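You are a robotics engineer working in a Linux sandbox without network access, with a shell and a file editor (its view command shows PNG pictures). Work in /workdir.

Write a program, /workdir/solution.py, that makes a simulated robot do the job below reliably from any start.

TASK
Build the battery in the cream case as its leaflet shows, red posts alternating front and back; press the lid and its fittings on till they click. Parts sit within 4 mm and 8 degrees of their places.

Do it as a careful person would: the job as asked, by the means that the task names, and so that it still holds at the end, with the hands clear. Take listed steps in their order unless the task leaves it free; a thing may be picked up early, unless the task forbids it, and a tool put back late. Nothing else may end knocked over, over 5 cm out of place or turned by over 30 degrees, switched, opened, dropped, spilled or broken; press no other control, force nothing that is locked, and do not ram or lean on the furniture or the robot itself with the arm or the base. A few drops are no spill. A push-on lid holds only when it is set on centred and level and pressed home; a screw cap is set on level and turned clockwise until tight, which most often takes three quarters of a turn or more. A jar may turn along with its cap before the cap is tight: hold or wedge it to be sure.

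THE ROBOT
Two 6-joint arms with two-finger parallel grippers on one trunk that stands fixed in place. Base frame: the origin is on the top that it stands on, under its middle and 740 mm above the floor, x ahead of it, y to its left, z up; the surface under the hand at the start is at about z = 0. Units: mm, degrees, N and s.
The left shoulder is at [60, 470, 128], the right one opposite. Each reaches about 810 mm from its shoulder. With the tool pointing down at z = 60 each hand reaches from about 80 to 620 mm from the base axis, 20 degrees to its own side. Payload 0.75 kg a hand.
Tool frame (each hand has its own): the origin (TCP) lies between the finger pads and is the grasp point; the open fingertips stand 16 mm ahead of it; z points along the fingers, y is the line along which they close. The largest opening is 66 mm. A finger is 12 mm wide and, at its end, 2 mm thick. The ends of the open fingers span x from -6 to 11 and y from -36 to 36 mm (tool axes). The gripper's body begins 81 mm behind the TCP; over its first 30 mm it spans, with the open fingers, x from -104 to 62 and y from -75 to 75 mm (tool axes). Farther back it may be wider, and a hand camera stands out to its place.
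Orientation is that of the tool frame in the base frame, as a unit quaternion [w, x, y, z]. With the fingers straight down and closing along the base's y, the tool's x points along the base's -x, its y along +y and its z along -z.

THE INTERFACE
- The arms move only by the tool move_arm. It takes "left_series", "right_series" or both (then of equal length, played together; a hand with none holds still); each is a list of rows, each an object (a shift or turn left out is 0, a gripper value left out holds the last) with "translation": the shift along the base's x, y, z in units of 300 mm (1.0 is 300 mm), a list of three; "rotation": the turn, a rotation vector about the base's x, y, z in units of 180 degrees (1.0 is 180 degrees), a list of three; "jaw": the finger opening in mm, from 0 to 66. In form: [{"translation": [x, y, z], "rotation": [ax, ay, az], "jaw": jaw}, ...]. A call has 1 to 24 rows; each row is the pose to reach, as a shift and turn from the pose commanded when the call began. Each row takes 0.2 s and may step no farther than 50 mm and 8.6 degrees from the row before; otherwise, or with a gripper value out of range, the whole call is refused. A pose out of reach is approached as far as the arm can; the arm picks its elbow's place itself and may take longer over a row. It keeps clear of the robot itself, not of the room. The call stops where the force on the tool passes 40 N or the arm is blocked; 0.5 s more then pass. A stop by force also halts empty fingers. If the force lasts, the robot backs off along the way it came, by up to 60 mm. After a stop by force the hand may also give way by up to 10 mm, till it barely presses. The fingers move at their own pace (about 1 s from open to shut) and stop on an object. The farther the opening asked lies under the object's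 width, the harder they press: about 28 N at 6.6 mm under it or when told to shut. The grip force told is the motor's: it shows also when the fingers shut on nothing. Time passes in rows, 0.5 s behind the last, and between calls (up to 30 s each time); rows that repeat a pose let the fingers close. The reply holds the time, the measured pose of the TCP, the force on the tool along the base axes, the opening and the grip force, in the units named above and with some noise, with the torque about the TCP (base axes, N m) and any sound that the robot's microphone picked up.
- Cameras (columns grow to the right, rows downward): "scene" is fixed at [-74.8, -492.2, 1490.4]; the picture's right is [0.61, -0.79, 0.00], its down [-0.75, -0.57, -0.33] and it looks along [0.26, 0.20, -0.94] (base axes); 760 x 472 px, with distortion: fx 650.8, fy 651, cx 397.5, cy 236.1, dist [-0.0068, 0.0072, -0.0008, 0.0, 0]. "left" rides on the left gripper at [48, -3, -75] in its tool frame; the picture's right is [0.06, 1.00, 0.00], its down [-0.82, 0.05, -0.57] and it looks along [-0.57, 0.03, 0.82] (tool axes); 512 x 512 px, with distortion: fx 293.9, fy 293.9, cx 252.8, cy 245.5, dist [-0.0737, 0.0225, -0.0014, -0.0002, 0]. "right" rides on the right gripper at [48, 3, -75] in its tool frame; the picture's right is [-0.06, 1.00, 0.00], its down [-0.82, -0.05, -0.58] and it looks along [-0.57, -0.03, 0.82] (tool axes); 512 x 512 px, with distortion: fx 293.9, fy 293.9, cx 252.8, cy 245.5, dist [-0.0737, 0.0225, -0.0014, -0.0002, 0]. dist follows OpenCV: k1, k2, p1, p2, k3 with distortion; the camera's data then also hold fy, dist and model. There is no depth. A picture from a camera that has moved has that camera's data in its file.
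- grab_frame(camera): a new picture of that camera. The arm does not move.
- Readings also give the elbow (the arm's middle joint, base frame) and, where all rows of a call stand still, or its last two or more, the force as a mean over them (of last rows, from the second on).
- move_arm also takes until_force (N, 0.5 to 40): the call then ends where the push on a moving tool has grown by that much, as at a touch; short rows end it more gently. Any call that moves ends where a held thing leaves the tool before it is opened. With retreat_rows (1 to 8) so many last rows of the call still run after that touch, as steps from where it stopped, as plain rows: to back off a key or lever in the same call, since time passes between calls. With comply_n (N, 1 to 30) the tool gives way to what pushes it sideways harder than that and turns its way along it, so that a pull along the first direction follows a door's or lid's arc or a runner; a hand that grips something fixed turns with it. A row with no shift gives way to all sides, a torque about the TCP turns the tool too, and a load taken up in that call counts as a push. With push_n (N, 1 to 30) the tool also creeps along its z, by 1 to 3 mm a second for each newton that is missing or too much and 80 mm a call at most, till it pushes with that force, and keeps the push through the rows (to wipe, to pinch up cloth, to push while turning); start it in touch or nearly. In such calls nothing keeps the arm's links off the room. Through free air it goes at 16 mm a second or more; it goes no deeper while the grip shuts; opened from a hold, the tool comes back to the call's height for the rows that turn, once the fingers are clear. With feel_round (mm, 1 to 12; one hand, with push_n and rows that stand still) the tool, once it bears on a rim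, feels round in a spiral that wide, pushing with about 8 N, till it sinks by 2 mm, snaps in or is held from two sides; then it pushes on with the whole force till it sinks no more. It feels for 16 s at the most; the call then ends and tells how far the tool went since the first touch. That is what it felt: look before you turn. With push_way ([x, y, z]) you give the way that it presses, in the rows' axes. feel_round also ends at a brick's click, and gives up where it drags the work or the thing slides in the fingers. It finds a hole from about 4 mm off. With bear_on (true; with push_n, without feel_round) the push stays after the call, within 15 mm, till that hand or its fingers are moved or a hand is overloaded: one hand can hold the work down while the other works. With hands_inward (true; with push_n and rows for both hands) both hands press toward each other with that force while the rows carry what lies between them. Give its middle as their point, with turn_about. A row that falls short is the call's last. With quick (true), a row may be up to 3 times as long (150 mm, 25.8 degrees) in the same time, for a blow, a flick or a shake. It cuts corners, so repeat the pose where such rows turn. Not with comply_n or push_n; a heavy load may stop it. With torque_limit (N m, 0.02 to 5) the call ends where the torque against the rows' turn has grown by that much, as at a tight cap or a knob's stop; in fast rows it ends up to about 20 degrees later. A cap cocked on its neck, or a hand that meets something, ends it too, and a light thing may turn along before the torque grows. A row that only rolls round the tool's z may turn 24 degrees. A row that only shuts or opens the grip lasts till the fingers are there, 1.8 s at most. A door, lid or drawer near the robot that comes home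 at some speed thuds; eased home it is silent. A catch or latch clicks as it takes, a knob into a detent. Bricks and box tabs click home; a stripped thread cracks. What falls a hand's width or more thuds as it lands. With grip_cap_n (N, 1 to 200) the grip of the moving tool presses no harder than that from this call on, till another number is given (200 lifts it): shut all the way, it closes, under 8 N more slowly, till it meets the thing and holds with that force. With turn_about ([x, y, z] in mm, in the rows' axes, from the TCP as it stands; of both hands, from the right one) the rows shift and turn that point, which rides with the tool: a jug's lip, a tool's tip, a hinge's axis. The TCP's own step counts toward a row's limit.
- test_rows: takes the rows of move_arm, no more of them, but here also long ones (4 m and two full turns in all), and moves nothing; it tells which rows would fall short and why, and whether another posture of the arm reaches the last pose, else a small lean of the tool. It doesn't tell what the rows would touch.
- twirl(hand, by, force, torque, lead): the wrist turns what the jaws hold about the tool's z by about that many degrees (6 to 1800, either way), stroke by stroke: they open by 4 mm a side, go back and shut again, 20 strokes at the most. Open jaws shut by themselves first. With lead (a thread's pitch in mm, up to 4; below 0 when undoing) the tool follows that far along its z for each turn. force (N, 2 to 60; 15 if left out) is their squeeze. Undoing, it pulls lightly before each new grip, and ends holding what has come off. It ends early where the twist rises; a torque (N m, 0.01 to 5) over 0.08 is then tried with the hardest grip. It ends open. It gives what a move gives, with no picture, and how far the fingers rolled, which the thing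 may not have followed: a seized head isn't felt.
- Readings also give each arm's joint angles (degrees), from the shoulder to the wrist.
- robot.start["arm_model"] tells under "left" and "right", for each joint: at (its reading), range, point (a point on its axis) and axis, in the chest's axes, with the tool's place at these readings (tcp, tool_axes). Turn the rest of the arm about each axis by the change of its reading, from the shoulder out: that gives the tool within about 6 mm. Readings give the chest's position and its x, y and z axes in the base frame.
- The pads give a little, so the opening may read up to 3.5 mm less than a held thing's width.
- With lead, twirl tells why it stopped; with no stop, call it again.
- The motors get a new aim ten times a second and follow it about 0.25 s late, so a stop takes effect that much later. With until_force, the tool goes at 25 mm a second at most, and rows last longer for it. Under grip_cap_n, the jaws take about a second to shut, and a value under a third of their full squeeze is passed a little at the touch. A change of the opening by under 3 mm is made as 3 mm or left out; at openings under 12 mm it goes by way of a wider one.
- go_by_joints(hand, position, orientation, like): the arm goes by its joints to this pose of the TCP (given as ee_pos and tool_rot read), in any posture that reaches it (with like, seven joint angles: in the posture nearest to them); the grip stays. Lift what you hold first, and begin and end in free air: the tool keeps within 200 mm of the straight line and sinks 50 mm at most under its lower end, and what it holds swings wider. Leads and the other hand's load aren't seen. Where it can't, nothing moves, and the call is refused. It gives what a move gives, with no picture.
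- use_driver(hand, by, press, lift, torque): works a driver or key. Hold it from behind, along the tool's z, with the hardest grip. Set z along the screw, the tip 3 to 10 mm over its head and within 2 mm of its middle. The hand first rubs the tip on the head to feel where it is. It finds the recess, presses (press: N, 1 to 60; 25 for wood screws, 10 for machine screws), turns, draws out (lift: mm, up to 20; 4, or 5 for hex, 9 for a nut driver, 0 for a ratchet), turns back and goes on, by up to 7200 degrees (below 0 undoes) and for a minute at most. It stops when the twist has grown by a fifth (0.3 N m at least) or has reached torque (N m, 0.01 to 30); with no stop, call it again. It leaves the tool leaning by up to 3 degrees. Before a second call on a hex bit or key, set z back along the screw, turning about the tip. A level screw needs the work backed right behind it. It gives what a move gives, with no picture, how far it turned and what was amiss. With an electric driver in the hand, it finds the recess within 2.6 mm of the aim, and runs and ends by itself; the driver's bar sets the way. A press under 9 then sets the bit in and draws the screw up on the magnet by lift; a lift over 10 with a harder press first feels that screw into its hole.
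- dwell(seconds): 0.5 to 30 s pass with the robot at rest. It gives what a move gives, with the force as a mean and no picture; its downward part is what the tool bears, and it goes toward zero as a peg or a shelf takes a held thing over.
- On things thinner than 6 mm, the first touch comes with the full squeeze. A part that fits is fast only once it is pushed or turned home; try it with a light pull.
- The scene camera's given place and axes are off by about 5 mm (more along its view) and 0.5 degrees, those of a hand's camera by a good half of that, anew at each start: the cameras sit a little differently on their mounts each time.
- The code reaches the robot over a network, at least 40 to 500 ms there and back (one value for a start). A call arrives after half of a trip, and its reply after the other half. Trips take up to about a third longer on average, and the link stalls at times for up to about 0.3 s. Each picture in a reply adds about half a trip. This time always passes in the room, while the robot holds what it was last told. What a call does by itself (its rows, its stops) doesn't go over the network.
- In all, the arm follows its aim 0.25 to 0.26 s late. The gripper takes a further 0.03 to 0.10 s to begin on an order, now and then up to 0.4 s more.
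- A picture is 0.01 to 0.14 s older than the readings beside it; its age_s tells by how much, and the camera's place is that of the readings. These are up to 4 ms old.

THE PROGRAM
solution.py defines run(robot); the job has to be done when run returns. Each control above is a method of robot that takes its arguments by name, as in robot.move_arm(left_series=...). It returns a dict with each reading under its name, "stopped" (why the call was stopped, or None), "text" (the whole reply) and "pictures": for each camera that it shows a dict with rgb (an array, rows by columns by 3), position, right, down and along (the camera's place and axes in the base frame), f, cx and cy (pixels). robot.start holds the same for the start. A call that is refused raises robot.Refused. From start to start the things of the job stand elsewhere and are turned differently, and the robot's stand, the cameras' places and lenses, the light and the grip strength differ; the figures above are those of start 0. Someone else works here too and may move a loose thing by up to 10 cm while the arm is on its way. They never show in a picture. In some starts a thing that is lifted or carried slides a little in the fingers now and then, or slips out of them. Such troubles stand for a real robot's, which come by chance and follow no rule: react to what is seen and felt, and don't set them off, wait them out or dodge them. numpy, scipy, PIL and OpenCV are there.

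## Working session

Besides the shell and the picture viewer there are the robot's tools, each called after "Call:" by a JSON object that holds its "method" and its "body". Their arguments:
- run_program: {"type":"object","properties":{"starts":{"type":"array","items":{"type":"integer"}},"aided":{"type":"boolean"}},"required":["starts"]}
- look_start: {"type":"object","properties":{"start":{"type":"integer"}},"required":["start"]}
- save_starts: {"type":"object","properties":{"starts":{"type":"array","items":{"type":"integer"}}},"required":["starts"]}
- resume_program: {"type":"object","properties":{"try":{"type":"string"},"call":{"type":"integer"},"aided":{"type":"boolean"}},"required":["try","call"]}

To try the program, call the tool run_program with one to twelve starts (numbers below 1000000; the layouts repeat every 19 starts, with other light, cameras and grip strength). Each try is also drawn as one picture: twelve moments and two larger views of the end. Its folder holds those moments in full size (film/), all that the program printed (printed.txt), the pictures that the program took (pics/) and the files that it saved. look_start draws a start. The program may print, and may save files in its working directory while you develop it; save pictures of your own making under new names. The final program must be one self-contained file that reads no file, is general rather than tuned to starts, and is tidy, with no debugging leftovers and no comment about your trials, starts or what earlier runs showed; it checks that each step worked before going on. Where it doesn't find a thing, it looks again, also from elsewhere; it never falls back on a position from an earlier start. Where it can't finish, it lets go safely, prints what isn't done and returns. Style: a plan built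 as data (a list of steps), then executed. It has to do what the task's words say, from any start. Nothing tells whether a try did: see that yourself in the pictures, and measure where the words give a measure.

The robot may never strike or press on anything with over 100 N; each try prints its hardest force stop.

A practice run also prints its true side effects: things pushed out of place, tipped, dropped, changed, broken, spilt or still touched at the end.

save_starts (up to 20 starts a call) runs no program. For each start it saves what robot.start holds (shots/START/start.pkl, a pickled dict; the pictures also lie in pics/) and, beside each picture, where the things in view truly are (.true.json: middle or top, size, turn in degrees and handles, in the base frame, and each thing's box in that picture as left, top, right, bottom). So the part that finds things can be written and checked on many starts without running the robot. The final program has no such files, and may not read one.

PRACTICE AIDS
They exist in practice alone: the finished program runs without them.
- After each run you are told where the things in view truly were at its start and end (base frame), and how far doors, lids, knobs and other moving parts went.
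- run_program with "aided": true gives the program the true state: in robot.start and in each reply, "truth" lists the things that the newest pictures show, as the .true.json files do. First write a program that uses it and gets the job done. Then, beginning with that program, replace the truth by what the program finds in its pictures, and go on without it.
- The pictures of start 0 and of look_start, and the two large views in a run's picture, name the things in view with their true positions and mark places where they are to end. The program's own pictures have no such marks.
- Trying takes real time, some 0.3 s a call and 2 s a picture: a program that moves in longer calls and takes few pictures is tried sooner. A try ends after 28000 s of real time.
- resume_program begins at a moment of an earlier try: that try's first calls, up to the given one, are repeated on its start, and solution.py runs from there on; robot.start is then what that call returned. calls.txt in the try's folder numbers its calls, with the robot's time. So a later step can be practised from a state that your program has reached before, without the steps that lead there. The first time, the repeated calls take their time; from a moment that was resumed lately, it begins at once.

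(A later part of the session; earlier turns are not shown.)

View /tmp/a.png

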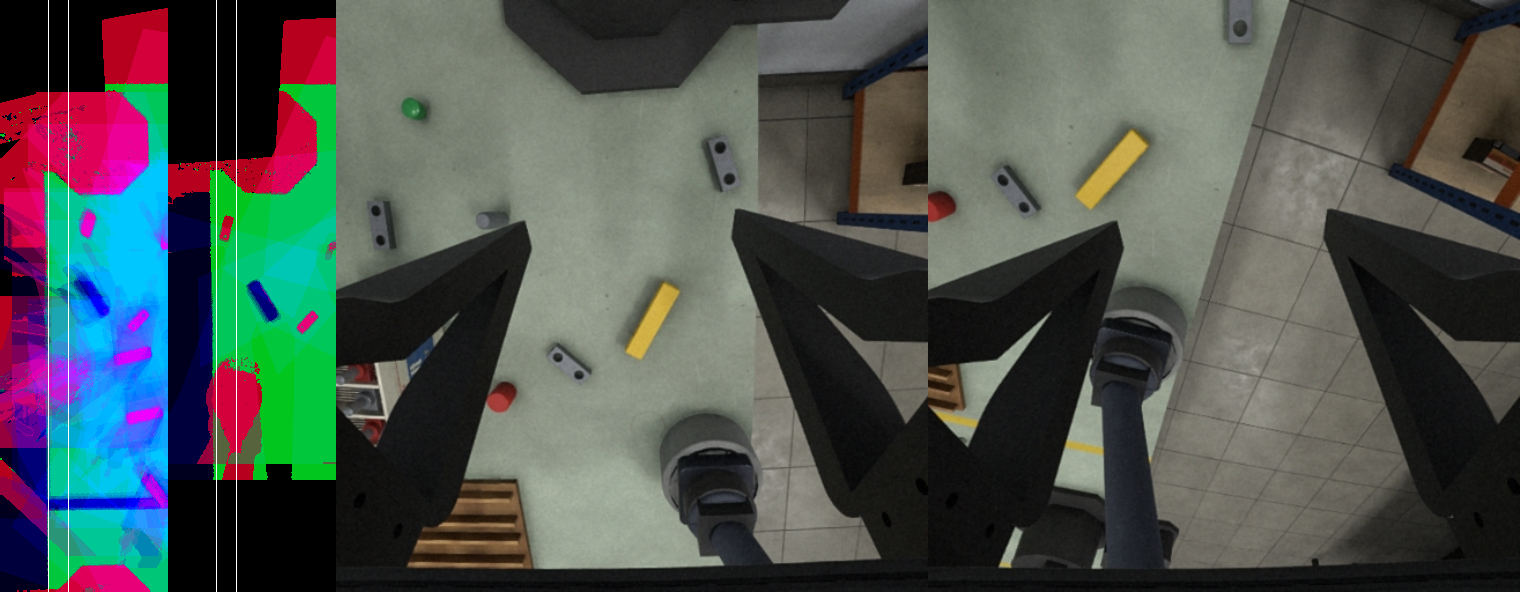

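```bash
cd /workdir/dev; ls; cat parts/p6a*; cat t8.py
```

```text
__pycache__
arm.py
blur.py
build.py
c142.py
chk.py
crop.py
dims.py
e1.py
e100.py
e101.py
e102.py
e103.py
e104.py
e110.py
e111.py
e112.py
e113.py
e2.py
e3.py
e4.py
e5.py
e81.py
e82.py
e83.py
e84.py
e85.py
e86.py
e87.py
e88.py
e9.py
e90.py
e91.py
e92.py
e93.py
e94.py
ed.py
exp1.py
exp2.py
exp3.py
f1.py
f2.py
f3.py
f4.py
f5.py
f6.py
g1.py
g2.pkl
g2.py
g3.py
g4.py
g5.pkl
g5.py
g6.py
g7.py
g8.py
g9.py
geo.py
gt.py
h1.py
h10.py
h11.py
h12.py
h13.py
h14.py
h15.py
h16.py
h17.py
h2.py
h3.py
h4.py
h5.py
h6.py
h7.py
h8.py
h9.py
i1.py
i2.py
j1.py
j2.py
j3.py
j4.py
j5.py
k1.py
k2.py
k3.py
k4.py
k5.py
k6.py
k7.py
kin.py
lab.py
lcal.py
lcal2.py
lcal3.py
lcal4.py
lint.py
m1.py
m10.py
m11.py
m2.py
m3.py
m4.py
m5.py
m6.py
m7.py
m8.py
m9.py
mc.py
mont.py
n.sh
n1.py
n2.py
n3.py
o1.py
o2.py
o3.py
o4.py
o5.py
o6.npy
o6.py
o7.py
o8.py
parts
parts_v19
parts_v25
parts_v28
parts_v30
parts_v37
parts_v40
parts_v41
parts_v43
parts_v44
parts_v47
parts_v50
parts_v52
parts_v53
parts_v54
parts_v62
parts_v65
pr1.py
pr2.py
q1.py
q10.py
q11.py
q2.py
q3.py
q4.py
q5.py
q6.py
q7.py
q8.py
q9.py
r1.py
r10.py
r2.py
r3.py
r4.py
r5.py
r6.py
r7.py
r8.py
r9.py
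rec.py
s186.py
s187.py
show.py
solution_054.py
solution_062.py
solution_065.py
st.py
t1.py
t2.py
t3.py
t4.py
t5.py
t6.py
t7.py
t8.py
tr.py
u1.pkl
u1.py
util.py
vis.py
wrap.py
x186.py
zoom.py


# ---------------------------------------------------------------- finding things in pictures

def level_grid(x0, x1, y0, y1, z, cell):
    """Points of a level plane; rows run along y, columns along x."""
    x, y = np.meshgrid(np.arange(x0, x1 - .01, cell), np.arange(y0, y1 - .01, cell))
    return np.stack([x, y, 0 * x + z], -1).astype(np.float32)


def rim_template(yaw, scale, cell):
    half = int(104 / cell)
    grid = level_grid(-half * cell, (half + 1) * cell, -half * cell, (half + 1) * cell, 0, cell)
    x, y, _ = np.moveaxis(grid @ rz(np.radians(yaw)), -1, 0) / scale
    across = np.minimum(abs(abs(x)[..., None] - (0, 28, 56, 84)).min(2), abs(abs(y) - 39.5))
    outside = np.maximum(abs(x) - 84, abs(y) - 39.5).clip(0)
    lines = np.exp(-.5 * (np.maximum(across, outside) / 3) ** 2)
    near = outside < 8
    lines = (lines - lines[near].mean()) * near
    return (lines / abs(lines).sum()).astype(np.float32)


def find_case(view, cell=2.5):
    """The open case in one picture, by the bright lines of its rim; either end may be taken for +."""
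    x, y, _ = view.on_level([(253, 140)], 92)[0]
    grid = level_grid(x - 260, x + 260, y - 260, y + 260, 92, cell)
    pixels = view.pixels(grid)
    white = np.log(sample(cv2.GaussianBlur(view.rgb.min(2), (0, 0), .8), pixels) + 20)
    ridges = cv2.morphologyEx(white, cv2.MORPH_TOPHAT, cv2.getStructuringElement(cv2.MORPH_ELLIPSE, (5, 5)))
    ridges = (ridges / (ridges + .15) * view.shows(pixels)).astype(np.float32)
    peaks = []
    for yaw in range(0, 180, 4):
        for scale in (.95, 1, 1.05):
            match = cv2.filter2D(ridges, -1, rim_template(yaw, scale, cell), borderType=cv2.BORDER_CONSTANT)
            peaks.append((match.max(), match.argmax(), yaw, scale))
    best, tried = Fit(np.eye(4), None, 0, 0), []
    doubt = carried(spread((2.5, 2.5, 6), (3, 3, 1.5)), place(z=92))
    for _, index, yaw, scale in sorted(peaks, reverse=True):
        rim = view.T[:3, 3] + (grid.reshape(-1, 3)[index] - view.T[:3, 3]) / scale
        if best.score > .7 or len(tried) == 4:
            break
        if all(np.linalg.norm(rim - other) > 14 for other in tried):
            tried.append(rim)
            fit = locate([view], KINDS['case'].shape, place(*rim - (0, 0, 92), yaw), doubt, good=.72)
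            for fit in [fit] + [refine([view], KINDS['case'].shape, fit.T @ place(x), doubt) for x in (-28, 28)]:
                best = fit if fit.evidence > best.evidence and fit.count > 150 else best
    return best


def sight_case(view, guess):
    """The open case near a guess or anywhere else in the picture. A fit that is off by one cell also looks fair.
    Edges are judged loosely, as thin walls look thicker from afar."""
    shape, doubt = KINDS['case'].shape, carried(spread(3, 1.2), place(z=92))

    def best_near(T, *rivals):
        fits = [refine([view], shape, T @ place(x), doubt, widths=(3, 2, 2)) for x in (0, -28, 28)]
        return max(*fits, *rivals, key=lambda fit: (fit.score - .6) * fit.count)

    fit = best_near(locate([view], shape, guess, doubt, good=.7, searches=1).T)
    if fit.score < .84:
        fit = best_near(find_case(view).T, fit)
    return fit if fit.T[:3, 0] @ guess[:3, 0] > 0 else Fit(fit.T @ place(yaw=180), fit.covariance, fit.score, fit.count)


def label_side(views, T):
    """Above 0 where the case's blue label and red + are on the side -y of T, below 0 where they are on the other."""
    def patch(xs, zs):
        return np.array([(x, -40.8, z) for x in xs for z in zs])
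    patches = patch(range(-40, 41, 5), (24, 30, 36, 57)), patch((-76, -62), (60, 74)), patch(range(-40, 41, 10), (64, 84))
    evidence = 0
    for way, face in ((1, T), (-1, T @ place(yaw=180))):
        found = []
        for view in views:
            eye, pixels = apply(inv(face), view.T[:3, 3]), [view.pixels(apply(face, points)) for points in patches]
            if -eye[1] - 41 > .2 * np.linalg.norm(eye) and view.shows(np.vstack(pixels)).all():
                label, plus, plain = (np.log(sample(view.rgb, at) + 10).mean(0) for at in pixels)
                found.append((label - plain) @ BLUE + (plus - plain) @ RED)
        if found:
            evidence += way * (max(found) - .18)
    return evidence


# Each colour as its lead in green and in blue over the mat's, in logarithms of the camera's values.
SHADES = {'mat': [(0, 0)], 'wood': [(-.05, -.5), (-.03, -.25)], 'cream': [(-.04, -.045)], 'lead': [(-.065, .055)], 'dark': [],
          'red': [(-.46, -.72), (-.3, -.42)], 'yellow': [(.3, -.85), (.17, -.55)], 'blue': [(-.11, .62), (-.1, .42)],
          'green': [(.3, .13), (.19, .08)]}
COLOURS = list(SHADES)


def chroma(view):
    logs = np.log(cv2.GaussianBlur(view.rgb.astype(np.float32), (0, 0), 1.) + 4)
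    return logs @ np.float32([GREEN, BLUE, BRIGHT * .577]).T


def mat_colour(views):
    """The commonest colour of the bench, in the pictures of one camera."""
    grid, found = level_grid(100, 500, -560, 400, 0, 8).reshape(-1, 3), []
    for view in views:
        pixels = view.pixels(grid)
        found.append(sample(chroma(view), pixels)[view.shows(pixels), :2])
    counts, green, blue = np.histogram2d(*np.vstack(found).T, bins=120, range=((-.3, .3), (-.3, .3)))
    i, j = np.unravel_index(cv2.GaussianBlur(counts, (0, 0), 2).argmax(), counts.shape)
    return np.array([green[i], blue[j]]) + .0025


def colour_labels(view, mat):
    """The index in COLOURS of each pixel; one more than the last where the fingers are."""
    values = chroma(view) - np.float32([*mat, 0])
    shades = [(index, shade) for index, name in enumerate(COLOURS) for shade in SHADES[name]]
    nearest = np.argmin([(values[..., 0] - g) ** 2 + (values[..., 1] - b) ** 2 for _, (g, b) in shades], 0)
    labels = np.uint8([index for index, _ in shades])[nearest]
    light = values[..., 2]
    usual = np.percentile(light[view.masked == 0], 65)
    labels[(light < usual - 1.25) & np.isin(labels, [COLOURS.index(name) for name in ('mat', 'cream', 'lead')])] = COLOURS.index('dark')
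    labels[view.masked > 0] = len(COLOURS)
    return labels


def red_share(view, mat, T):
    """How much of the collar that is to be red on a pack at T is red in the picture."""
    collar = [(6 * np.cos(a), 6 * np.sin(a) - POST_Y, 86) for a in np.arange(0, 6.2, .4)]
    return sample(np.uint8(colour_labels(view, mat) == COLOURS.index('red')), view.pixels(apply(T, collar))).mean()


class Chart:
    """For each cell of the space over a floor, how many pictures show which colour along a ray through it.
    A cell within a part shows that part's colour from everywhere; one through which the mat is seen is empty."""

    CELL, LAYER = 2., 6.

    def __init__(self, views, mats, x0=-40, x1=640, y0=-760, y1=420, level=0):
        self.views, self.level, self.origin = views, level, np.array([x0, y0, self.LAYER / 2])
        blocks = level_grid(x0 + 1.5 * self.CELL, x1, y0 + 1.5 * self.CELL, y1, level, 4 * self.CELL)
        self.votes = np.zeros((19, 4 * blocks.shape[0], 4 * blocks.shape[1], len(COLOURS)), np.uint8)
        self.floor = level_grid(x0, x0 + self.CELL * self.votes.shape[2], y0, y0 + self.CELL * self.votes.shape[1], level, self.CELL)
        one_hot = np.eye(len(COLOURS) + 1, len(COLOURS), dtype=np.uint8)
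        for view in views:
            if view.labels is None:
                view.labels = colour_labels(view, mats[view.hand])
            near = np.linalg.norm(blocks - view.T[:3, 3], axis=2) < 540
            left, top, wide, high = cv2.boundingRect(near.astype(np.uint8))
            window = blocks[top:top + high, left:left + wide]
            for layer, votes in enumerate(self.votes if wide else ()):
                pixels = view.pixels(window + (0, 0, (layer + .5) * self.LAYER)).clip(-500, 1000).astype(np.float32)
                seen = cv2.remap(view.labels, cv2.resize(pixels, None, fx=4, fy=4), None, cv2.INTER_NEAREST, borderValue=len(COLOURS))
                votes[4 * top:4 * (top + high), 4 * left:4 * (left + wide)] += one_hot.take(seen, 0)

    def count(self, colours, layers=slice(None)):
        return sum(self.votes[layers, ..., COLOURS.index(name)] for name in colours)

    def share(self, colours):
        """How surely each cell is filled with one of these colours, from 0 to 1."""
        pro, ground, total = (self.count(names).astype(np.float32) for names in (colours, ('mat', 'wood'), COLOURS))
        return pro / (.7 * pro + 1.2 * ground + .3 * total + .4)

    def cells(self, x, y, z):
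        return tuple(np.round((value - origin) / step).astype(int).clip(0, size - 1) for value, origin, step, size
                     in zip((z, y, x), self.origin[::-1], (self.LAYER, self.CELL, self.CELL), self.votes.shape))

    def covered(self, things, margin, height=10):
        """The floor's cells over which, at a height, these things lie within a margin."""
        mask = np.zeros(self.floor.shape[:2], bool)
        for shape, T, span in things:
            near = np.linalg.norm(self.floor - T[:3, 3], axis=2) < span + margin
            mask[near] |= shape.distance(apply(inv(T), self.floor[near] + (0, 0, height))) < margin
        return mask

    def strays(self, free):
        """What stands on the free floor, as obstacles: tall dark things as boxes, small ones of any colour as cylinders."""
        found, tall = [], cv2.medianBlur(np.uint8((self.share(METAL)[-1] > .8) & free), 7)
        tall = cv2.morphologyEx(tall, cv2.MORPH_OPEN, np.ones((15, 15)))
        for contour in cv2.findContours(tall, cv2.RETR_EXTERNAL, cv2.CHAIN_APPROX_SIMPLE)[0]:
            (middle, (long, wide), yaw), shape = cv2.minAreaRect(np.float32(contour * self.CELL + self.origin[:2])), Shape()
            shape.box(-long / 2, long / 2, -wide / 2, wide / 2, 0, 130)
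            found.append((shape, place(*middle, 0, yaw), np.hypot(130, np.hypot(long, wide) / 2)))
        free = free & ~self.covered(found, 2)
        for share, layer in itertools.product(map(self.share, (METAL, ['red'], ['cream'], ['yellow'])), (2, 4)):
            radius = cv2.distanceTransform(cv2.medianBlur(np.uint8((share[layer] > .8) & free), 3), cv2.DIST_L2, 5) * self.CELL
            while radius.max() > 7:
                cell, shape = np.unravel_index(radius.argmax(), radius.shape), Shape()
                shape.cylinder(0, 0, radius[cell] - 2.5, 0, (layer + 1) * self.LAYER)
                found.append((shape, pose(p=self.floor[cell]), radius[cell] + 30))
                radius[np.linalg.norm(self.floor - self.floor[cell], axis=2) < radius[cell]] = 0
        return found

    def candidates(self, kind, rests, free):
        """The poses on the free floor, best first, in which a part would fill cells of its colours, with others around."""
        share, red = self.share(kind.colours) * free, self.share(('red',))
        return heapq.merge(*(self.places(kind, rest, free, share, red) for rest in rests), key=lambda option: -option[0])

    def places(self, kind, rest, free, share, red):
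        rng, span = np.random.default_rng(0), np.abs(apply(rest, kind.points)).max(0) + 14
        points = rng.uniform(-1, 1, (9000, 3)) * span
        points[:, 2] = (abs(points[:, 2]) // self.LAYER + .5) * self.LAYER
        points = points[(points[:, 2] > rest[2, 3] * (rest[2, 2] > .9)) & (points[:, 2] < 112)]
        depth = kind.shape.distance(apply(inv(rest), points))
        inside, around = points[(depth < -1) & (depth > -9)], points[(depth > 3) & (depth < 11)]

        def merit(spots, samples):
            def mean(volume, points):
                c, s = np.cos(np.radians(spots[:, 2:])), np.sin(np.radians(spots[:, 2:]))
                x, y, z = points.T
                return volume[self.cells(spots[:, :1] + c * x - s * y, spots[:, 1:2] + s * x + c * y, z)].mean(1)
            mark = 0 if kind.mark is None else .4 * (mean(red, apply(rest, kind.mark + np.outer((-5, 0, 5), (1, 0, 0)))) - .5)
            return mean(share, inside[:samples]) - mean(share, around[:samples]) + mark

        stride = 1 + int(span[:2].max() / 45)
        layer = share[self.cells(0, 0, apply(rest, kind.middle)[2])[0]]
        rows, columns = np.nonzero(((layer > .45) & (cv2.blur(layer, (int(span[:2].max() * 1.2),) * 2) < layer - .12))[::stride, ::stride])
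        seeds = np.c_[columns, rows] * stride * self.CELL + self.origin[:2]
        period = 1 if kind.round and rest[2, 2] ** 2 > .9 else 360 // len(kind.turns) if rest[2, 2] > .9 else 360
        yaws = np.arange(0, period, 9)
        scores = np.array([merit(np.c_[seeds, np.full(len(seeds), yaw)], 60) for yaw in yaws])
        while True:
            scores[:, ~free[rows * stride, columns * stride]] = -1
            if not scores.size or scores.max() < .2:
                return
            turn, seed = np.unravel_index(scores.argmax(), scores.shape)
            first = spot = np.r_[seeds[seed], yaws[turn]]
            for scatter in (1, 1, .5, .25):
                spots = spot + rng.standard_normal((120, 3)) * scatter * (2 * stride, 2 * stride, 8 * (period > 1))
                values = merit(spots, 400)
                spot = spots[np.argsort(-values)[:5]].mean(0)
            yield values.max(), place(spot[0], spot[1], self.level, spot[2]) @ rest
            for x, y, yaw in (first, spot):
                alike = abs((yaws - yaw + period / 2) % period - period / 2) < 30
                scores[np.ix_(alike, np.hypot(*(seeds - (x, y)).T) < .55 * span[:2].min())] = -1

    def best_views(self, kind, T, count=6, within=1500):
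        """The nearest pictures that hold most of a part."""
        points = apply(T, kind.points[::3])
        ranks = [np.linalg.norm(view.T[:3, 3] - points.mean(0)) / (view.shows(view.pixels(points)).mean() + .01) ** 2 for view in self.views]
        return [self.views[i] for i in np.argsort(ranks)[:count][::-1] if ranks[i] < within]
from t7 import *
run='065_start322'; P=pics(run); F=pickle.load(open('/tmp/F_%s.pkl'%run,'rb')); B=F.bench
lab.note=lambda *a:print(*a)
vs=[view(F,P[n]) for n in P if 500<=n<=510]
p=B.loose('link')[0]; B.lose(p); F.take_stock(vs,False); print(p.lost,tw(p.T))
ims=[]
for V in (F.surveys,vs):
    ch=Chart(V,F.mats,x0=-136,x1=200); seen=ch.count(COLOURS,0)+.01
    ims+=[np.uint8(np.dstack([ch.share(METAL)[0].clip(0,1)*255,ch.count(('mat',),0)/seen*200,np.minimum(seen*30.,255)]))]
    ims[-1][:,[48,68]]=255
W=np.hstack(ims); W=np.hstack([W]+[cv2.resize(view(F,P[n]).rgb,(len(W),len(W))) for n in (508,510)])
cv2.imwrite('/tmp/a.png',W[...,::-1])
print([(n,h[0],np.round(json.load(open(f))['position']).astype(int).tolist()) for n,(h,f) in P.items() if 775<n<800])
```

```bash
cd /workdir/dev; cat parts/p8*
```

```text
# ---------------------------------------------------------------- looking round

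SIGHT = np.array([-np.sin(.19), 0, np.cos(.19)])  # in the tool's frame, the middle of the view past the fingers


class Scout(Hands):
    """Finds the case, calibrates the arms on it and finds the loose parts."""

    def __init__(self, bench):
        super().__init__(bench)
        self.mats, self.rounds, self.surveys = {}, 0, []

    def viewpoint(self, arm, point, distance, R):
        """The tool's pose, with the axes R, from which its camera has a point in the clear; None where it is unsafe."""
        T = pose(R, point - R @ (distance * SIGHT + arm.model.eye[:3, 3]))
        if strain(arm, T) < 1.2 and apply(T, OPEN_HAND[:, :3])[:, 2].min() > self.bench.ceiling() + 4:
            if room(OPEN_HAND, T, self.bench.fixtures).min() > 19:
                return T
        return None

    def looks(self, arm, poses):
        """A picture from each of these poses to which there is a free way."""
        for T in poses:
            try:
                self.travel(arm, T, 66)
            except Trouble:
                self.rise(arm)
            else:
                yield arm.look()

    def survey_poses(self, arm, near=None):
        """Poses that show an arm's half of the bench, or what is near a point, in rows that fan out from its
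        shoulder. The rows lie otherwise in each round."""
        poses, azimuths = [], range(-18, 110, 20) if arm.hand == 'right' else range(-30, -100, -22)
        for i, azimuth in enumerate(np.array(azimuths) + (7 * self.rounds + 10) % 20 - 10):
            for radius, lean in ((215, -24), (290, -6), (375, 2), (450, 14), (520, 28))[::(-1) ** i]:
                x, y, _ = SHOULDER[arm.hand] + rz(np.radians(azimuth)) @ (radius, 0, 0)
                T = pose(pointing(azimuth, lean), (x, y, max(self.bench.ceiling() + 20, 225)))
                if strain(arm, T) < 2 and room(OPEN_HAND, T, self.bench.fixtures).min() > 19:
                    if near is None or np.linalg.norm((apply(T, (0, 0, 200)) - near)[:2]) < 210:
                        poses.append(T)
        return poses

    def seek_case(self):
        """Looks over the middle of the bench, then everywhere, till a picture shows the open case."""
        arm, case = self.bench.right, self.bench.case
        elsewhere = sorted(self.survey_poses(arm), key=lambda T: abs(T[1, 3] + 200) + abs(T[0, 3] - 230))
        for view in self.looks(arm, [pose(pointing(55, -4), (235, -215, 290))] + elsewhere):
            fit = find_case(view)
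            if fit.score > .68:
                return self.bench.put(case, place(*apply(fit.T, (0, 0, 92))[:2], 0, yaw_of(fit.T)))
        raise Trouble('the case is not to be seen')

    def telling_poses(self, arm, distances, count):
        """The poses from which the case tells most about an arm's errors, in a short round."""
        options, T, yaws = [], self.bench.case.T, range(-165 + 11 * self.rounds % 30, 180, 30)
        for yaw, lean, roll, distance in itertools.product(yaws, (-18, 0, 20, 40, 55), (-22, 0, 22), distances):
            tool = self.viewpoint(arm, apply(T, (0, 0, 92)), distance, pointing(yaw, lean) @ rx(np.radians(roll)))
            if tool is not None:
                J = np.c_[arm.model.sensitivity(arm.model.joints(tool), T), -np.eye(6)[:, [0, 1, 5]]]
                options.append((tool, J, spread(.3 * (distance / 200) ** 2, .15 * distance / 200)))
        covariance, chosen = np.diag(np.r_[np.zeros(42), 25, 25, .01]), []
        covariance[:42, :42] = arm.model.covariance
        while options and len(chosen) < count:
            tool, J, noise = options.pop(int(np.argmax([np.linalg.slogdet(J @ covariance @ J.T + noise)[1] - np.linalg.slogdet(noise)[1]
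                                                        for _, J, noise in options])))
            covariance = covariance - covariance @ J.T @ np.linalg.solve(J @ covariance @ J.T + noise, J @ covariance)
            chosen.append(tool)
        tour, q = [], arm.q
        while chosen:
            tour.append(chosen.pop(int(np.argmin([abs(arm.model.joints(tool) - q).max() for tool in chosen]))))
            q = arm.model.joints(tour[-1])
        return tour

    def calibrate(self, arm, doubt, distances, count):
        """Fits an arm's errors to many views of the case, and gives those views; none where they disagree."""
        case, guess, sightings, views, agreed = self.bench.case, self.bench.case.T, {}, [], set()
        arm.model.forget()
        prior = arm.model.errors, arm.model.covariance

        def sight(view):
            view.T = arm.model.tool(view.q) @ arm.model.eye
            fit = sight_case(view, case.T)
            if fit.score < .6 or fit.count < 100:
                return agreed
            fit = refine([view], case.shape, fit.T, carried(spread(20, 10), place(z=92)), widths=(1.5, 1, 1))
            seen = inv(view.T) @ fit.T
            sightings[view] = view.q, seen, .3 * fit.covariance + carried(spread(.2, .05), inv(seen))
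            case.T, misfits = arm.model.solve(prior, sightings.values(), guess, doubt)
            note('  sighting', round(fit.score, 2), misfits.round(0))
            return {view for view, misfit in zip(sightings, misfits) if misfit < 150}

        for view in self.looks(arm, self.telling_poses(arm, distances, count)):
            views.append(view)
            agreed = sight(view)
            if len(views) > 5 and agreed.isdisjoint(views[-4:]):
                break
        for view in views:
            if view not in agreed:
                agreed = sight(view)
        if len(agreed) < max(.65 * count - self.rounds / 2, count / 2):
            arm.model.forget()
            self.rounds += 1
            return []
        return views

    def case_stayed(self):
        """Whether the case is where it was; if not, it is found anew."""
        before = self.bench.case.T
        self.seek_case()
        return min(np.linalg.norm(apply(inv(before) @ self.bench.case.T @ place(yaw=turn), (80, 0, 0)) - (80, 0, 0)) for turn in (0, 180)) < 3

    def read_label(self, views):
        """Turns the case's frame so that its label is at the front, if need be after a look at both long sides."""
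        arm, case = self.bench.right, self.bench.case
        for side in (-1, 1):
            if abs(label_side(views, case.T)) < .3:
                face, outward = apply(case.T, (0, 41 * side, 55)), side * case.T[:3, 1]
                tools = [self.viewpoint(arm, face, distance, pointing(yaw, lean))
                         for yaw in range(-180, 180, 20) for lean in (-30, -15, 0, 15, 30) for distance in (250, 320)]
                tools = sorted((T for T in tools if T is not None), key=lambda T: outward @ T[:3, :3] @ SIGHT)
                views = views + list(self.looks(arm, tools[:4:3]))
        note('label', label_side(views, case.T))
        if label_side(views, case.T) < 0:
            case.T = case.T @ place(yaw=180)

    def prepare(self):
        left, right = self.bench.left, self.bench.right
        for arm in (left, right):
            arm.anchor(HOME[arm.hand])
        views = {}
        for _ in range(4):
            if not views.get(right):
                self.seek_case()
                views[right] = self.calibrate(right, spread((30, 30, .01), (.01, .01, 15)), (190, 250), 12)
            if views[right]:
                views[left] = self.calibrate(left, spread(.05, .02), (250, 320, 400, 480), 10)
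                views[left] += self.looks(left, self.survey_poses(left) if views[left] else ())
                if not self.case_stayed():
                    views[right] = views[left] = []
                if views[left]:
                    break
        else:
            raise Trouble('the arms could not be calibrated on the case')
        views = views[right] + views[left] + list(self.looks(right, self.survey_poses(right)))
        for view in views:
            model = (left if view.hand == 'left' else right).model
            view.T = model.tool(view.q) @ model.eye
        self.mats = {hand: mat_colour([view for view in views if view.hand == hand]) for hand in SHOULDER}
        self.read_label(views)
        self.take_stock(views, True)

    def look_round(self, near=None):
        """Takes stock anew near a point, or of the whole bench."""
        self.rounds += 1
        bench, on_case = self.bench, not self.bench.case.lost and (near is None or self.bench.is_by_case(near, 60))
        arms = [bench.left] * bool(near is None or near[1] > 0) + [bench.right]
        views = [view for arm in arms for view in self.looks(arm, self.survey_poses(arm, near))]
        if on_case:
            views += self.looks(bench.right, self.telling_poses(bench.right, (220, 260, 300), 8))
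        self.take_stock(views, near is None, on_case)

    def find_lost(self, wanted=KINDS):
        """Looks for what is lost: where it last was, then all over the bench. A small part may lie under
        another; it is not sought till it is wanted."""
        def sought():
            return [part for part in self.bench.missing() if part.kind in wanted or not KINDS[part.kind].small]
        for part in sought():
            if part.lost and part.T is not None:
                self.look_round(part.T[:3, 3])
        for _ in range(2):
            if sought():
                self.look_round()

    def take_stock(self, views, whole, on_case=False):
        """Checks the loose parts that these pictures show, and looks in them for those that are lost."""
        bench, chart = self.bench, Chart(views, self.mats)
        if whole:
            bench.measure(chart)
        for part in bench.known():
            showing = chart.best_views(KINDS[part.kind], part.T, within=520)
            if part.on is None and len(showing) > 2:
                if part is bench.case:
                    bench.put(part, bench.judge(part, part.T, showing, 2)[0])
                fit = bench.fit(part, part.T, showing, 2)
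                if bench.likeness(part, fit.T, showing) > .42:
                    bench.put(part, fit.T)
                elif fit.count > 140:
                    note('stock: lost', part.kind, fit.score, fit.count)
                    bench.lose(part)
        tops = [(*bench.case.middle[:2], 115 if bench.lid.on else 92)] if on_case else []
        tops += [(*lid.middle[:2], 27) for lid in bench.loose('lid') if on_case and whole and not lid.lost]
        floors = [chart] + [Chart(views, self.mats, x - 140, x + 140, y - 140, y + 140, z) for x, y, z in tops]
        finds = [find for floor in floors for fallen in (False, True) for name in KINDS if bench.missing(name)
                 for find in self.find(floor, name, fallen)]
        for _, name, T in sorted(finds, key=lambda find: -find[0]):
            bench.claim(name, T)
        if whole:
            bench.measure(chart)
            self.surveys = (self.surveys + views)[:200]
        bench.note_strays(Chart(self.surveys, self.mats, y0=96, y1=520))

    def find(self, chart, name, fallen):
        """Looks where the chart and the pictures' edges agree on a lost part of this kind. Plain finds are noted
        at once; doubtful ones are given with their merit, to be weighed against each other."""
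        bench, kind = self.bench, KINDS[name]
        free = ~chart.covered(bench.obstacles(), 2) & (chart.floor[..., 0] > -10) & (chart.floor[..., 1] < bench.tape + 150 * (name == 'pack'))
        rests = [shifted(rest, z=lift) for rest in (kind.falls if fallen else [UPRIGHT]) for lift in ((0, 12) if chart.level else (0,))]
        options = chart.candidates(kind, rests, free)
        for filled, T in itertools.islice(options, 2 * len(bench.missing(name)) + 14 + 8 * kind.small + 16 * bool(chart.level)):
            part, views = bench.missing(name)[0], chart.best_views(kind, T)
            if name == 'case' and T[:3, 0] @ part.T[:3, 0] < 0:
                T = T @ place(yaw=180)
            if views and not bench.is_taken(name, T):
                T, likeness = bench.judge(part, T, views, 6)
                merit = likeness + .35 * filled
                note('   find', name, round(filled, 2), round(merit - .35 * filled, 2), tw(T))
                if merit - .08 * fallen > .84 and bench.claim(name, T):
                    free &= ~chart.covered([part.solid], 2)
                    if not bench.missing(name):
                        return
                elif merit > .69:
                    yield merit - .08 * fallen, name, T
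```

```bash
cd /workdir/dev; cat parts/p6_*; cat t7.py; cat m3.py
```

```text
# ---------------------------------------------------------------- what lies on the bench

class Part:
    """A thing of the job: its pose, unless it is lost, and what it is fitted to."""

    def __init__(self, kind):
        self.kind, self.T, self.lost = kind, None, True
        self.on, self.seat = None, None
        self.tried, self.balks = [], 0

    @property
    def shape(self):
        return KINDS[self.kind].shape

    @property
    def solid(self):
        return self.shape, self.T, KINDS[self.kind].span

    @property
    def on_face(self):
        return self.kind == 'pack' and abs(self.T[2, 0]) > .37

    @property
    def middle(self):
        return apply(self.T, KINDS[self.kind].middle)


class Bench:
    """The two arms and all that is known to stand on the bench."""

    def __init__(self, robot, kinds):
        self.left, self.right = Arm(robot, 'left'), Arm(robot, 'right')
        self.parts = [Part(kind) for kind in ['case'] + kinds]
        self.case, self.lid = self.parts[0], self.parts[1 + kinds.index('lid')]
        self.tape, self.spots, self.strays, self.own = np.inf, np.zeros((0, 3)), [], False
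        self.enclose(place(y=self.right.wall), [(-900, 900, 520)])

    def other(self, arm):
        return self.left if arm is self.right else self.right

    def loose(self, kind=None):
        return [part for part in self.parts if part.on is None and kind in (None, part.kind)]

    def missing(self, kind=None):
        return [part for part in self.loose(kind) if part.lost]

    def base(self, step):
        return self.lid if step.on == 'lid' else self.case

    def known(self, but=None):
        return [part for part in self.parts if not part.lost and part is not but]

    def enclose(self, wall, boards):
        """Notes what is fixed: the table, the robot's mast and feet, the wall, and the leaflets, which lean back."""
        table, side, leaflets, lean = Shape(), Shape(), Shape(), np.radians(24)
        table.box(-900, 900, -900, 900, -100, 0)
        table.cylinder(0, 0, 55, 0, 600)
        for x, y, _ in SHOULDER.values():
            table.cylinder(x, y, 100, 0, 20)
            table.cylinder(x, y, 70, 0, 170)
        side.box(-900, 900, -300, 0, 0, 900)
        for y0, y1, x in boards:
            leaflets.box(x * np.cos(lean), x + 200, y0, y1, 0, x * np.sin(lean) + 330)
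        self.fixtures = [(table, np.eye(4), 2e3), (side, wall, 2e3), (leaflets, pose(ry(lean)), 2e3)]
        self.right.wall = apply(wall, [(-100, 0, 0), (60, 0, 0)])[:, 1].max()

    def measure(self, chart):
        """Takes from a chart of the whole bench where the mat ends, the tape that bounds this workplace, and bare spots."""
        seen = chart.count(COLOURS, 0) + .01
        mat = cv2.morphologyEx(np.uint8(chart.count(('mat',), 0) / seen > .2), cv2.MORPH_OPEN, np.ones((4, 4)))
        x, y = chart.floor[0, :, 0], chart.floor[:, 0, 1]
        ends = y[mat.argmax(0)]
        near, far = (np.median(ends[abs(x - at) < 80]) for at in (260, 440))
        slope = np.clip((far - near) / 180, -.08, .08)
        feet = np.maximum(x[-1 - mat[:, ::-1].argmax(1)], 500)
        feet = cv2.morphologyEx(cv2.medianBlur(np.float32(feet), 5), cv2.MORPH_CLOSE, np.ones((91, 1)))
        feet = feet.ravel()[:len(y) // 10 * 10].reshape(-1, 10).min(1) // 6 * 6
        cuts = np.r_[0, np.nonzero(np.diff(feet))[0] + 1, len(feet)]
        self.enclose(place(260, near, 0, np.degrees(slope)), [(y[10 * i], y[10 * j - 1] + 2, feet[i]) for i, j in zip(cuts, cuts[1:])])
        stripe = (chart.count(('yellow',), 0) / seen > .5).mean(1) * (y > 100)
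        self.tape = y[stripe.argmax()] if stripe.max() > .15 else np.inf
        for part in self.known():
            if abs(part.T[2, 3]) < 3:
                mat |= chart.covered([part.solid], 24 if part in (self.case, self.lid) else 12)
        clear = np.minimum(cv2.distanceTransform(mat, cv2.DIST_L2, 3) * chart.CELL, x + 20)
        self.spots = np.dstack([chart.floor[..., :2], clear])[::8, ::8].reshape(-1, 3)

    def note_strays(self, chart):
        """Takes from the chart of the next workplace what stands near a fallen pack, where no known thing has been."""
        fallen = np.array([part.middle for part in self.known() if part.on_face and part.middle[1] > self.tape - 150])
        for height in (10, 22, 34, 46):
            self.own |= chart.covered([part.solid for part in self.known()], 2, height)
        free = ~self.own & ~chart.covered(self.fixtures, 35, 60) & (chart.floor[..., 1] > self.tape + 12)
        self.strays = [(shape, T, span) for shape, T, span in (chart.strays(free) if fallen.size else ())
                       if np.linalg.norm(fallen - T[:3, 3], axis=1).min() < span + 140]

    def is_bare(self, points):
        """Whether there is only mat, or a known part, under all of these points."""
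        return (np.linalg.norm(points[:, None, :2] - self.spots[:, :2], axis=2) < self.spots[:, 2]).any(1).all()

    def is_by_case(self, point, within):
        return self.case.shape.distance(apply(inv(self.case.T), [(*point[:2], 50)]))[0] < within

    def ceiling(self, but=None):
        """The height above which all is free. A pack that was lost near the case may stand on its rim."""
        tops = [apply(part.T, KINDS[part.kind].points)[:, 2].max() for part in self.known(but)]
        tops += [195 for part in self.missing('pack') if part.T is not None and self.is_by_case(part.middle, 60)]
        return max(tops + [145]) + 20

    def obstacles(self, but=None):
        return self.fixtures + [part.solid for part in self.known(but)] + self.strays

    def is_taken(self, kind, T):
        """Whether a part at T would lie within another."""
        core = apply(T, KINDS[kind].middle + .6 * (KINDS[kind].points - KINDS[kind].middle))
        return any((other.shape.distance(apply(inv(other.T), core)) < 0).mean() > .15 for other in self.known())

    def neighbours(self, T, views, but=None):
        """The parts that may hide a thing at T in these views."""
        eyes = np.array([view.T[:3, 3] for view in views])
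        rays = (eyes[:, None] + np.linspace(.4, 1, 8)[:, None] * (T[:3, 3] - eyes)[:, None]).reshape(-1, 3)
        return [(other.shape, other.T) for other in self.known(but) if np.linalg.norm((rays - other.T[:3, 3])[:, :2], axis=1).min() < 110]

    def put(self, part, T):
        """Notes a part's pose, and that of all that is fitted to it."""
        part.T, part.lost = twist(untwist(T)), False
        for other in self.parts:
            if other.on is part:
                self.put(other, part.T @ other.seat)

    def claim(self, kind, T):
        """Gives a lost part of this kind that pose. False where none is lost or the place is taken."""
        if not self.missing(kind) or self.is_taken(kind, T):
            return False
        self.put(self.missing(kind)[0], T)
        return True

    def ground(self):
        """Takes no part to lie lower than the table."""
        for part in self.known(self.case):
            part.T = shifted(part.T, z=-min(KINDS[part.kind].lowest(part.T) + .3, 0))

    def lose(self, part):
        part.lost = True
        for other in self.parts:
            if other.on is part:
                self.lose(other)

    def fit(self, part, T, views, mm, good=.5):
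        """The part's best pose within about that many millimetres of T."""
        kind, fallen = KINDS[part.kind], tilt_of(T) > 20
        height, rock = (mm, .7 * mm) if part.kind == 'pack' else (.3, 2) if fallen and kind.round else (.6, .5)
        if apply(T, kind.middle)[2] > 75:
            height, rock = mm, (1 + kind.small) * mm
        world = carried(spread((mm, mm, height), (rock, rock, 1.5 * mm)), pose(T[:3, :3].T, kind.middle))
        free = np.diag([1, 1, 1, 1, 1, not kind.round])
        others = self.neighbours(T, views, part)
        fit = locate(views, part.shape, T, free @ world @ free + spread(.01, .01), others, good + .15 * fallen,
                     widths=(6, 4, 3, 2, 1.5, 1, 1)[2 * (mm < 4):])
        if part.kind == 'pack' and tilt_of(fit.T) < 6:
            level = place(*apply(fit.T, (0, 0, 85)) - (0, 0, 85), yaw_of(fit.T))
            level = refine(views, part.shape, level, spread(2, (.3, .3, 2)), others)
            return level if level.score > fit.score - .05 else fit
        return fit

    def judge(self, part, T, views, mm):
        """The part's best pose near T or near one that looks much alike, and its likeness there. It is left lost."""
        fits, last = [], part.T
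        for twin in [UPRIGHT] + [twin for twin in KINDS[part.kind].twins if tilt_of(T @ twin) < 120]:
            self.put(part, T @ twin)
            fits.append(self.fit(part, part.T, views, mm, .72 if part is self.case else .58))
        self.put(part, max(fits, key=lambda fit: fit.evidence).T)
        found, part.T = (part.T, self.likeness(part, part.T, views)), last
        self.lose(part)
        return found

    def likeness(self, part, T, views):
        """The share of a part's edges that is found at T in pictures from afar, which need not quite agree."""
        fits = [refine([view], part.shape, T, spread(1.5, .01), self.neighbours(T, views, part), widths=(2, 1.5, 1)) for view in views]
        return sum(fit.score * fit.count for fit in fits) / max(sum(fit.count for fit in fits), 150)

    def check_rest(self, part, fit, views):
        """Checks that a small part does not rest otherwise than is thought. End for end, a round one shows
        little more than one further ring."""
        kind = KINDS[part.kind]
        poses = [place(*apply(fit.T, kind.middle)[:2], 0, yaw) @ rest for rest in [UPRIGHT] + kind.falls
                 for yaw in range(0, 360, 360 if kind.round and abs(rest[2, 2]) > .9 else 30)]
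        rivals = [(T, .55, .12) for T in poses if T[:3, 2] @ fit.T[:3, 2] < .5] + [(fit.T @ twin, .5, .04) for twin in kind.twins if kind.round]
        fits = [(self.fit(part, T, views, 4, -1), least, margin) for T, least, margin in rivals]
        better = [other for other, least, margin in fits if other.score > least and other.evidence > fit.evidence + margin * other.count]
        other = max((item[0] for item in fits), key=lambda other: other.evidence) #dev
        note('  otherwise', part.kind, round(fit.score, 2), fit.count, round(other.score, 2), other.count, round(tilt_of(other.T)))
        if better:
            self.put(part, max(better, key=lambda other: other.evidence).T)
            raise Trouble('the %s has fallen over' % part.kind)

    def confirm(self, part, views, mm):
        """Notes where exactly these pictures show a part; the last of them has to show it by itself.
        False where its place is out of their sight."""
        kind, fit = KINDS[part.kind], self.fit(part, part.T, views, mm)
        if fit.count < 15:
            return False
        if kind.small and (fit.score < .5 or len(part.tried) > 1):
            self.check_rest(part, fit, views)
        last = refine(views[-1:], part.shape, fit.T, spread(.7, .1), self.neighbours(fit.T, views, part), widths=(1.5, 1))
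        note('confirm', part.kind, round(fit.score, 2), fit.count, round(last.score, 2), last.count, tw(inv(part.T) @ fit.T))
        if fit.score < (.38 if mm > 2 else .3) or (last.count > 30 and last.score < .28):
            self.lose(part)
            raise Trouble('the %s is not where it was' % part.kind)
        self.put(part, fit.T)
        return True
from lab import *
import lab,json,glob,types
from PIL import Image
def pics(run):
    out={}
    for f in sorted(glob.glob('../runs/%s/pics/*.json'%run),key=lambda f:int(f.split('/')[-1].split('_')[0])):
        n,h=f.split('/')[-1][:-5].split('_')[:2]
        if h in ('left','right') and int(n)>0: out[int(n)]=h,f
    return out
def view(F,item,width=66):
    h,f=item; p=json.load(open(f)); p['rgb']=np.array(Image.open(f[:-5]+'.png').convert('RGB')); arm=getattr(F.bench,h); arm.width=width
    arm.robot=types.SimpleNamespace(grab_frame=lambda camera:{'pictures':{h:p}},Refused=KeyError); v=arm.look(); arm.robot=None; return v
if __name__=='__main__':
    run=sys.argv[1]; P=pics(run); it=iter(P.items())
    st=pickle.load(open('../shots/%s/start.pkl'%run.split('start')[1],'rb'))
    F=Fitter(Bench(types.SimpleNamespace(start=st,Refused=KeyError),[s.kind for s in PLAN])); Arm.anchor=lambda s,T:None
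    def looks(self,arm,poses):
        for T in poses:
            n,item=next(it); assert item[0]==arm.hand,n; F.n=n; yield view(self,item)
    Scout.looks=looks; F.prepare(); print(F.n,[(p.kind,p.lost or tw(p.T)[:2].round().tolist()) for p in F.bench.parts])
    pickle.dump(F,open('/tmp/F_%s.pkl'%run,'wb'))
    print([(n,h[0],np.round(json.load(open(f))['position']).astype(int).tolist()) for n,(h,f) in P.items() if 490<n<520 or 745<n<775])
from m1 import *
for run in sys.argv[1:]:
    F,vs,K=survey(run); rows=[]; lab.note=lambda *a:rows.append(a); t=time.time(); F.take_stock(vs,True)
    diff=[(p.kind,tw(p.T).round().tolist()) for p in F.bench.known()[1:] if min([np.linalg.norm(p.middle-apply(U,KINDS[k].middle))+abs(tilt_of(p.T)-tilt_of(U))/2 for k,U in K if k==p.kind]+[99])>4]
    print(run,round(time.time()-t),len(rows),[p.kind for p in F.bench.parts if p.lost],'DIFF',diff,sorted((round(float(r[3]+.35*r[2]),2),r[1]) for r in rows if .66<r[3]+.35*r[2]<.84),flush=True)
```

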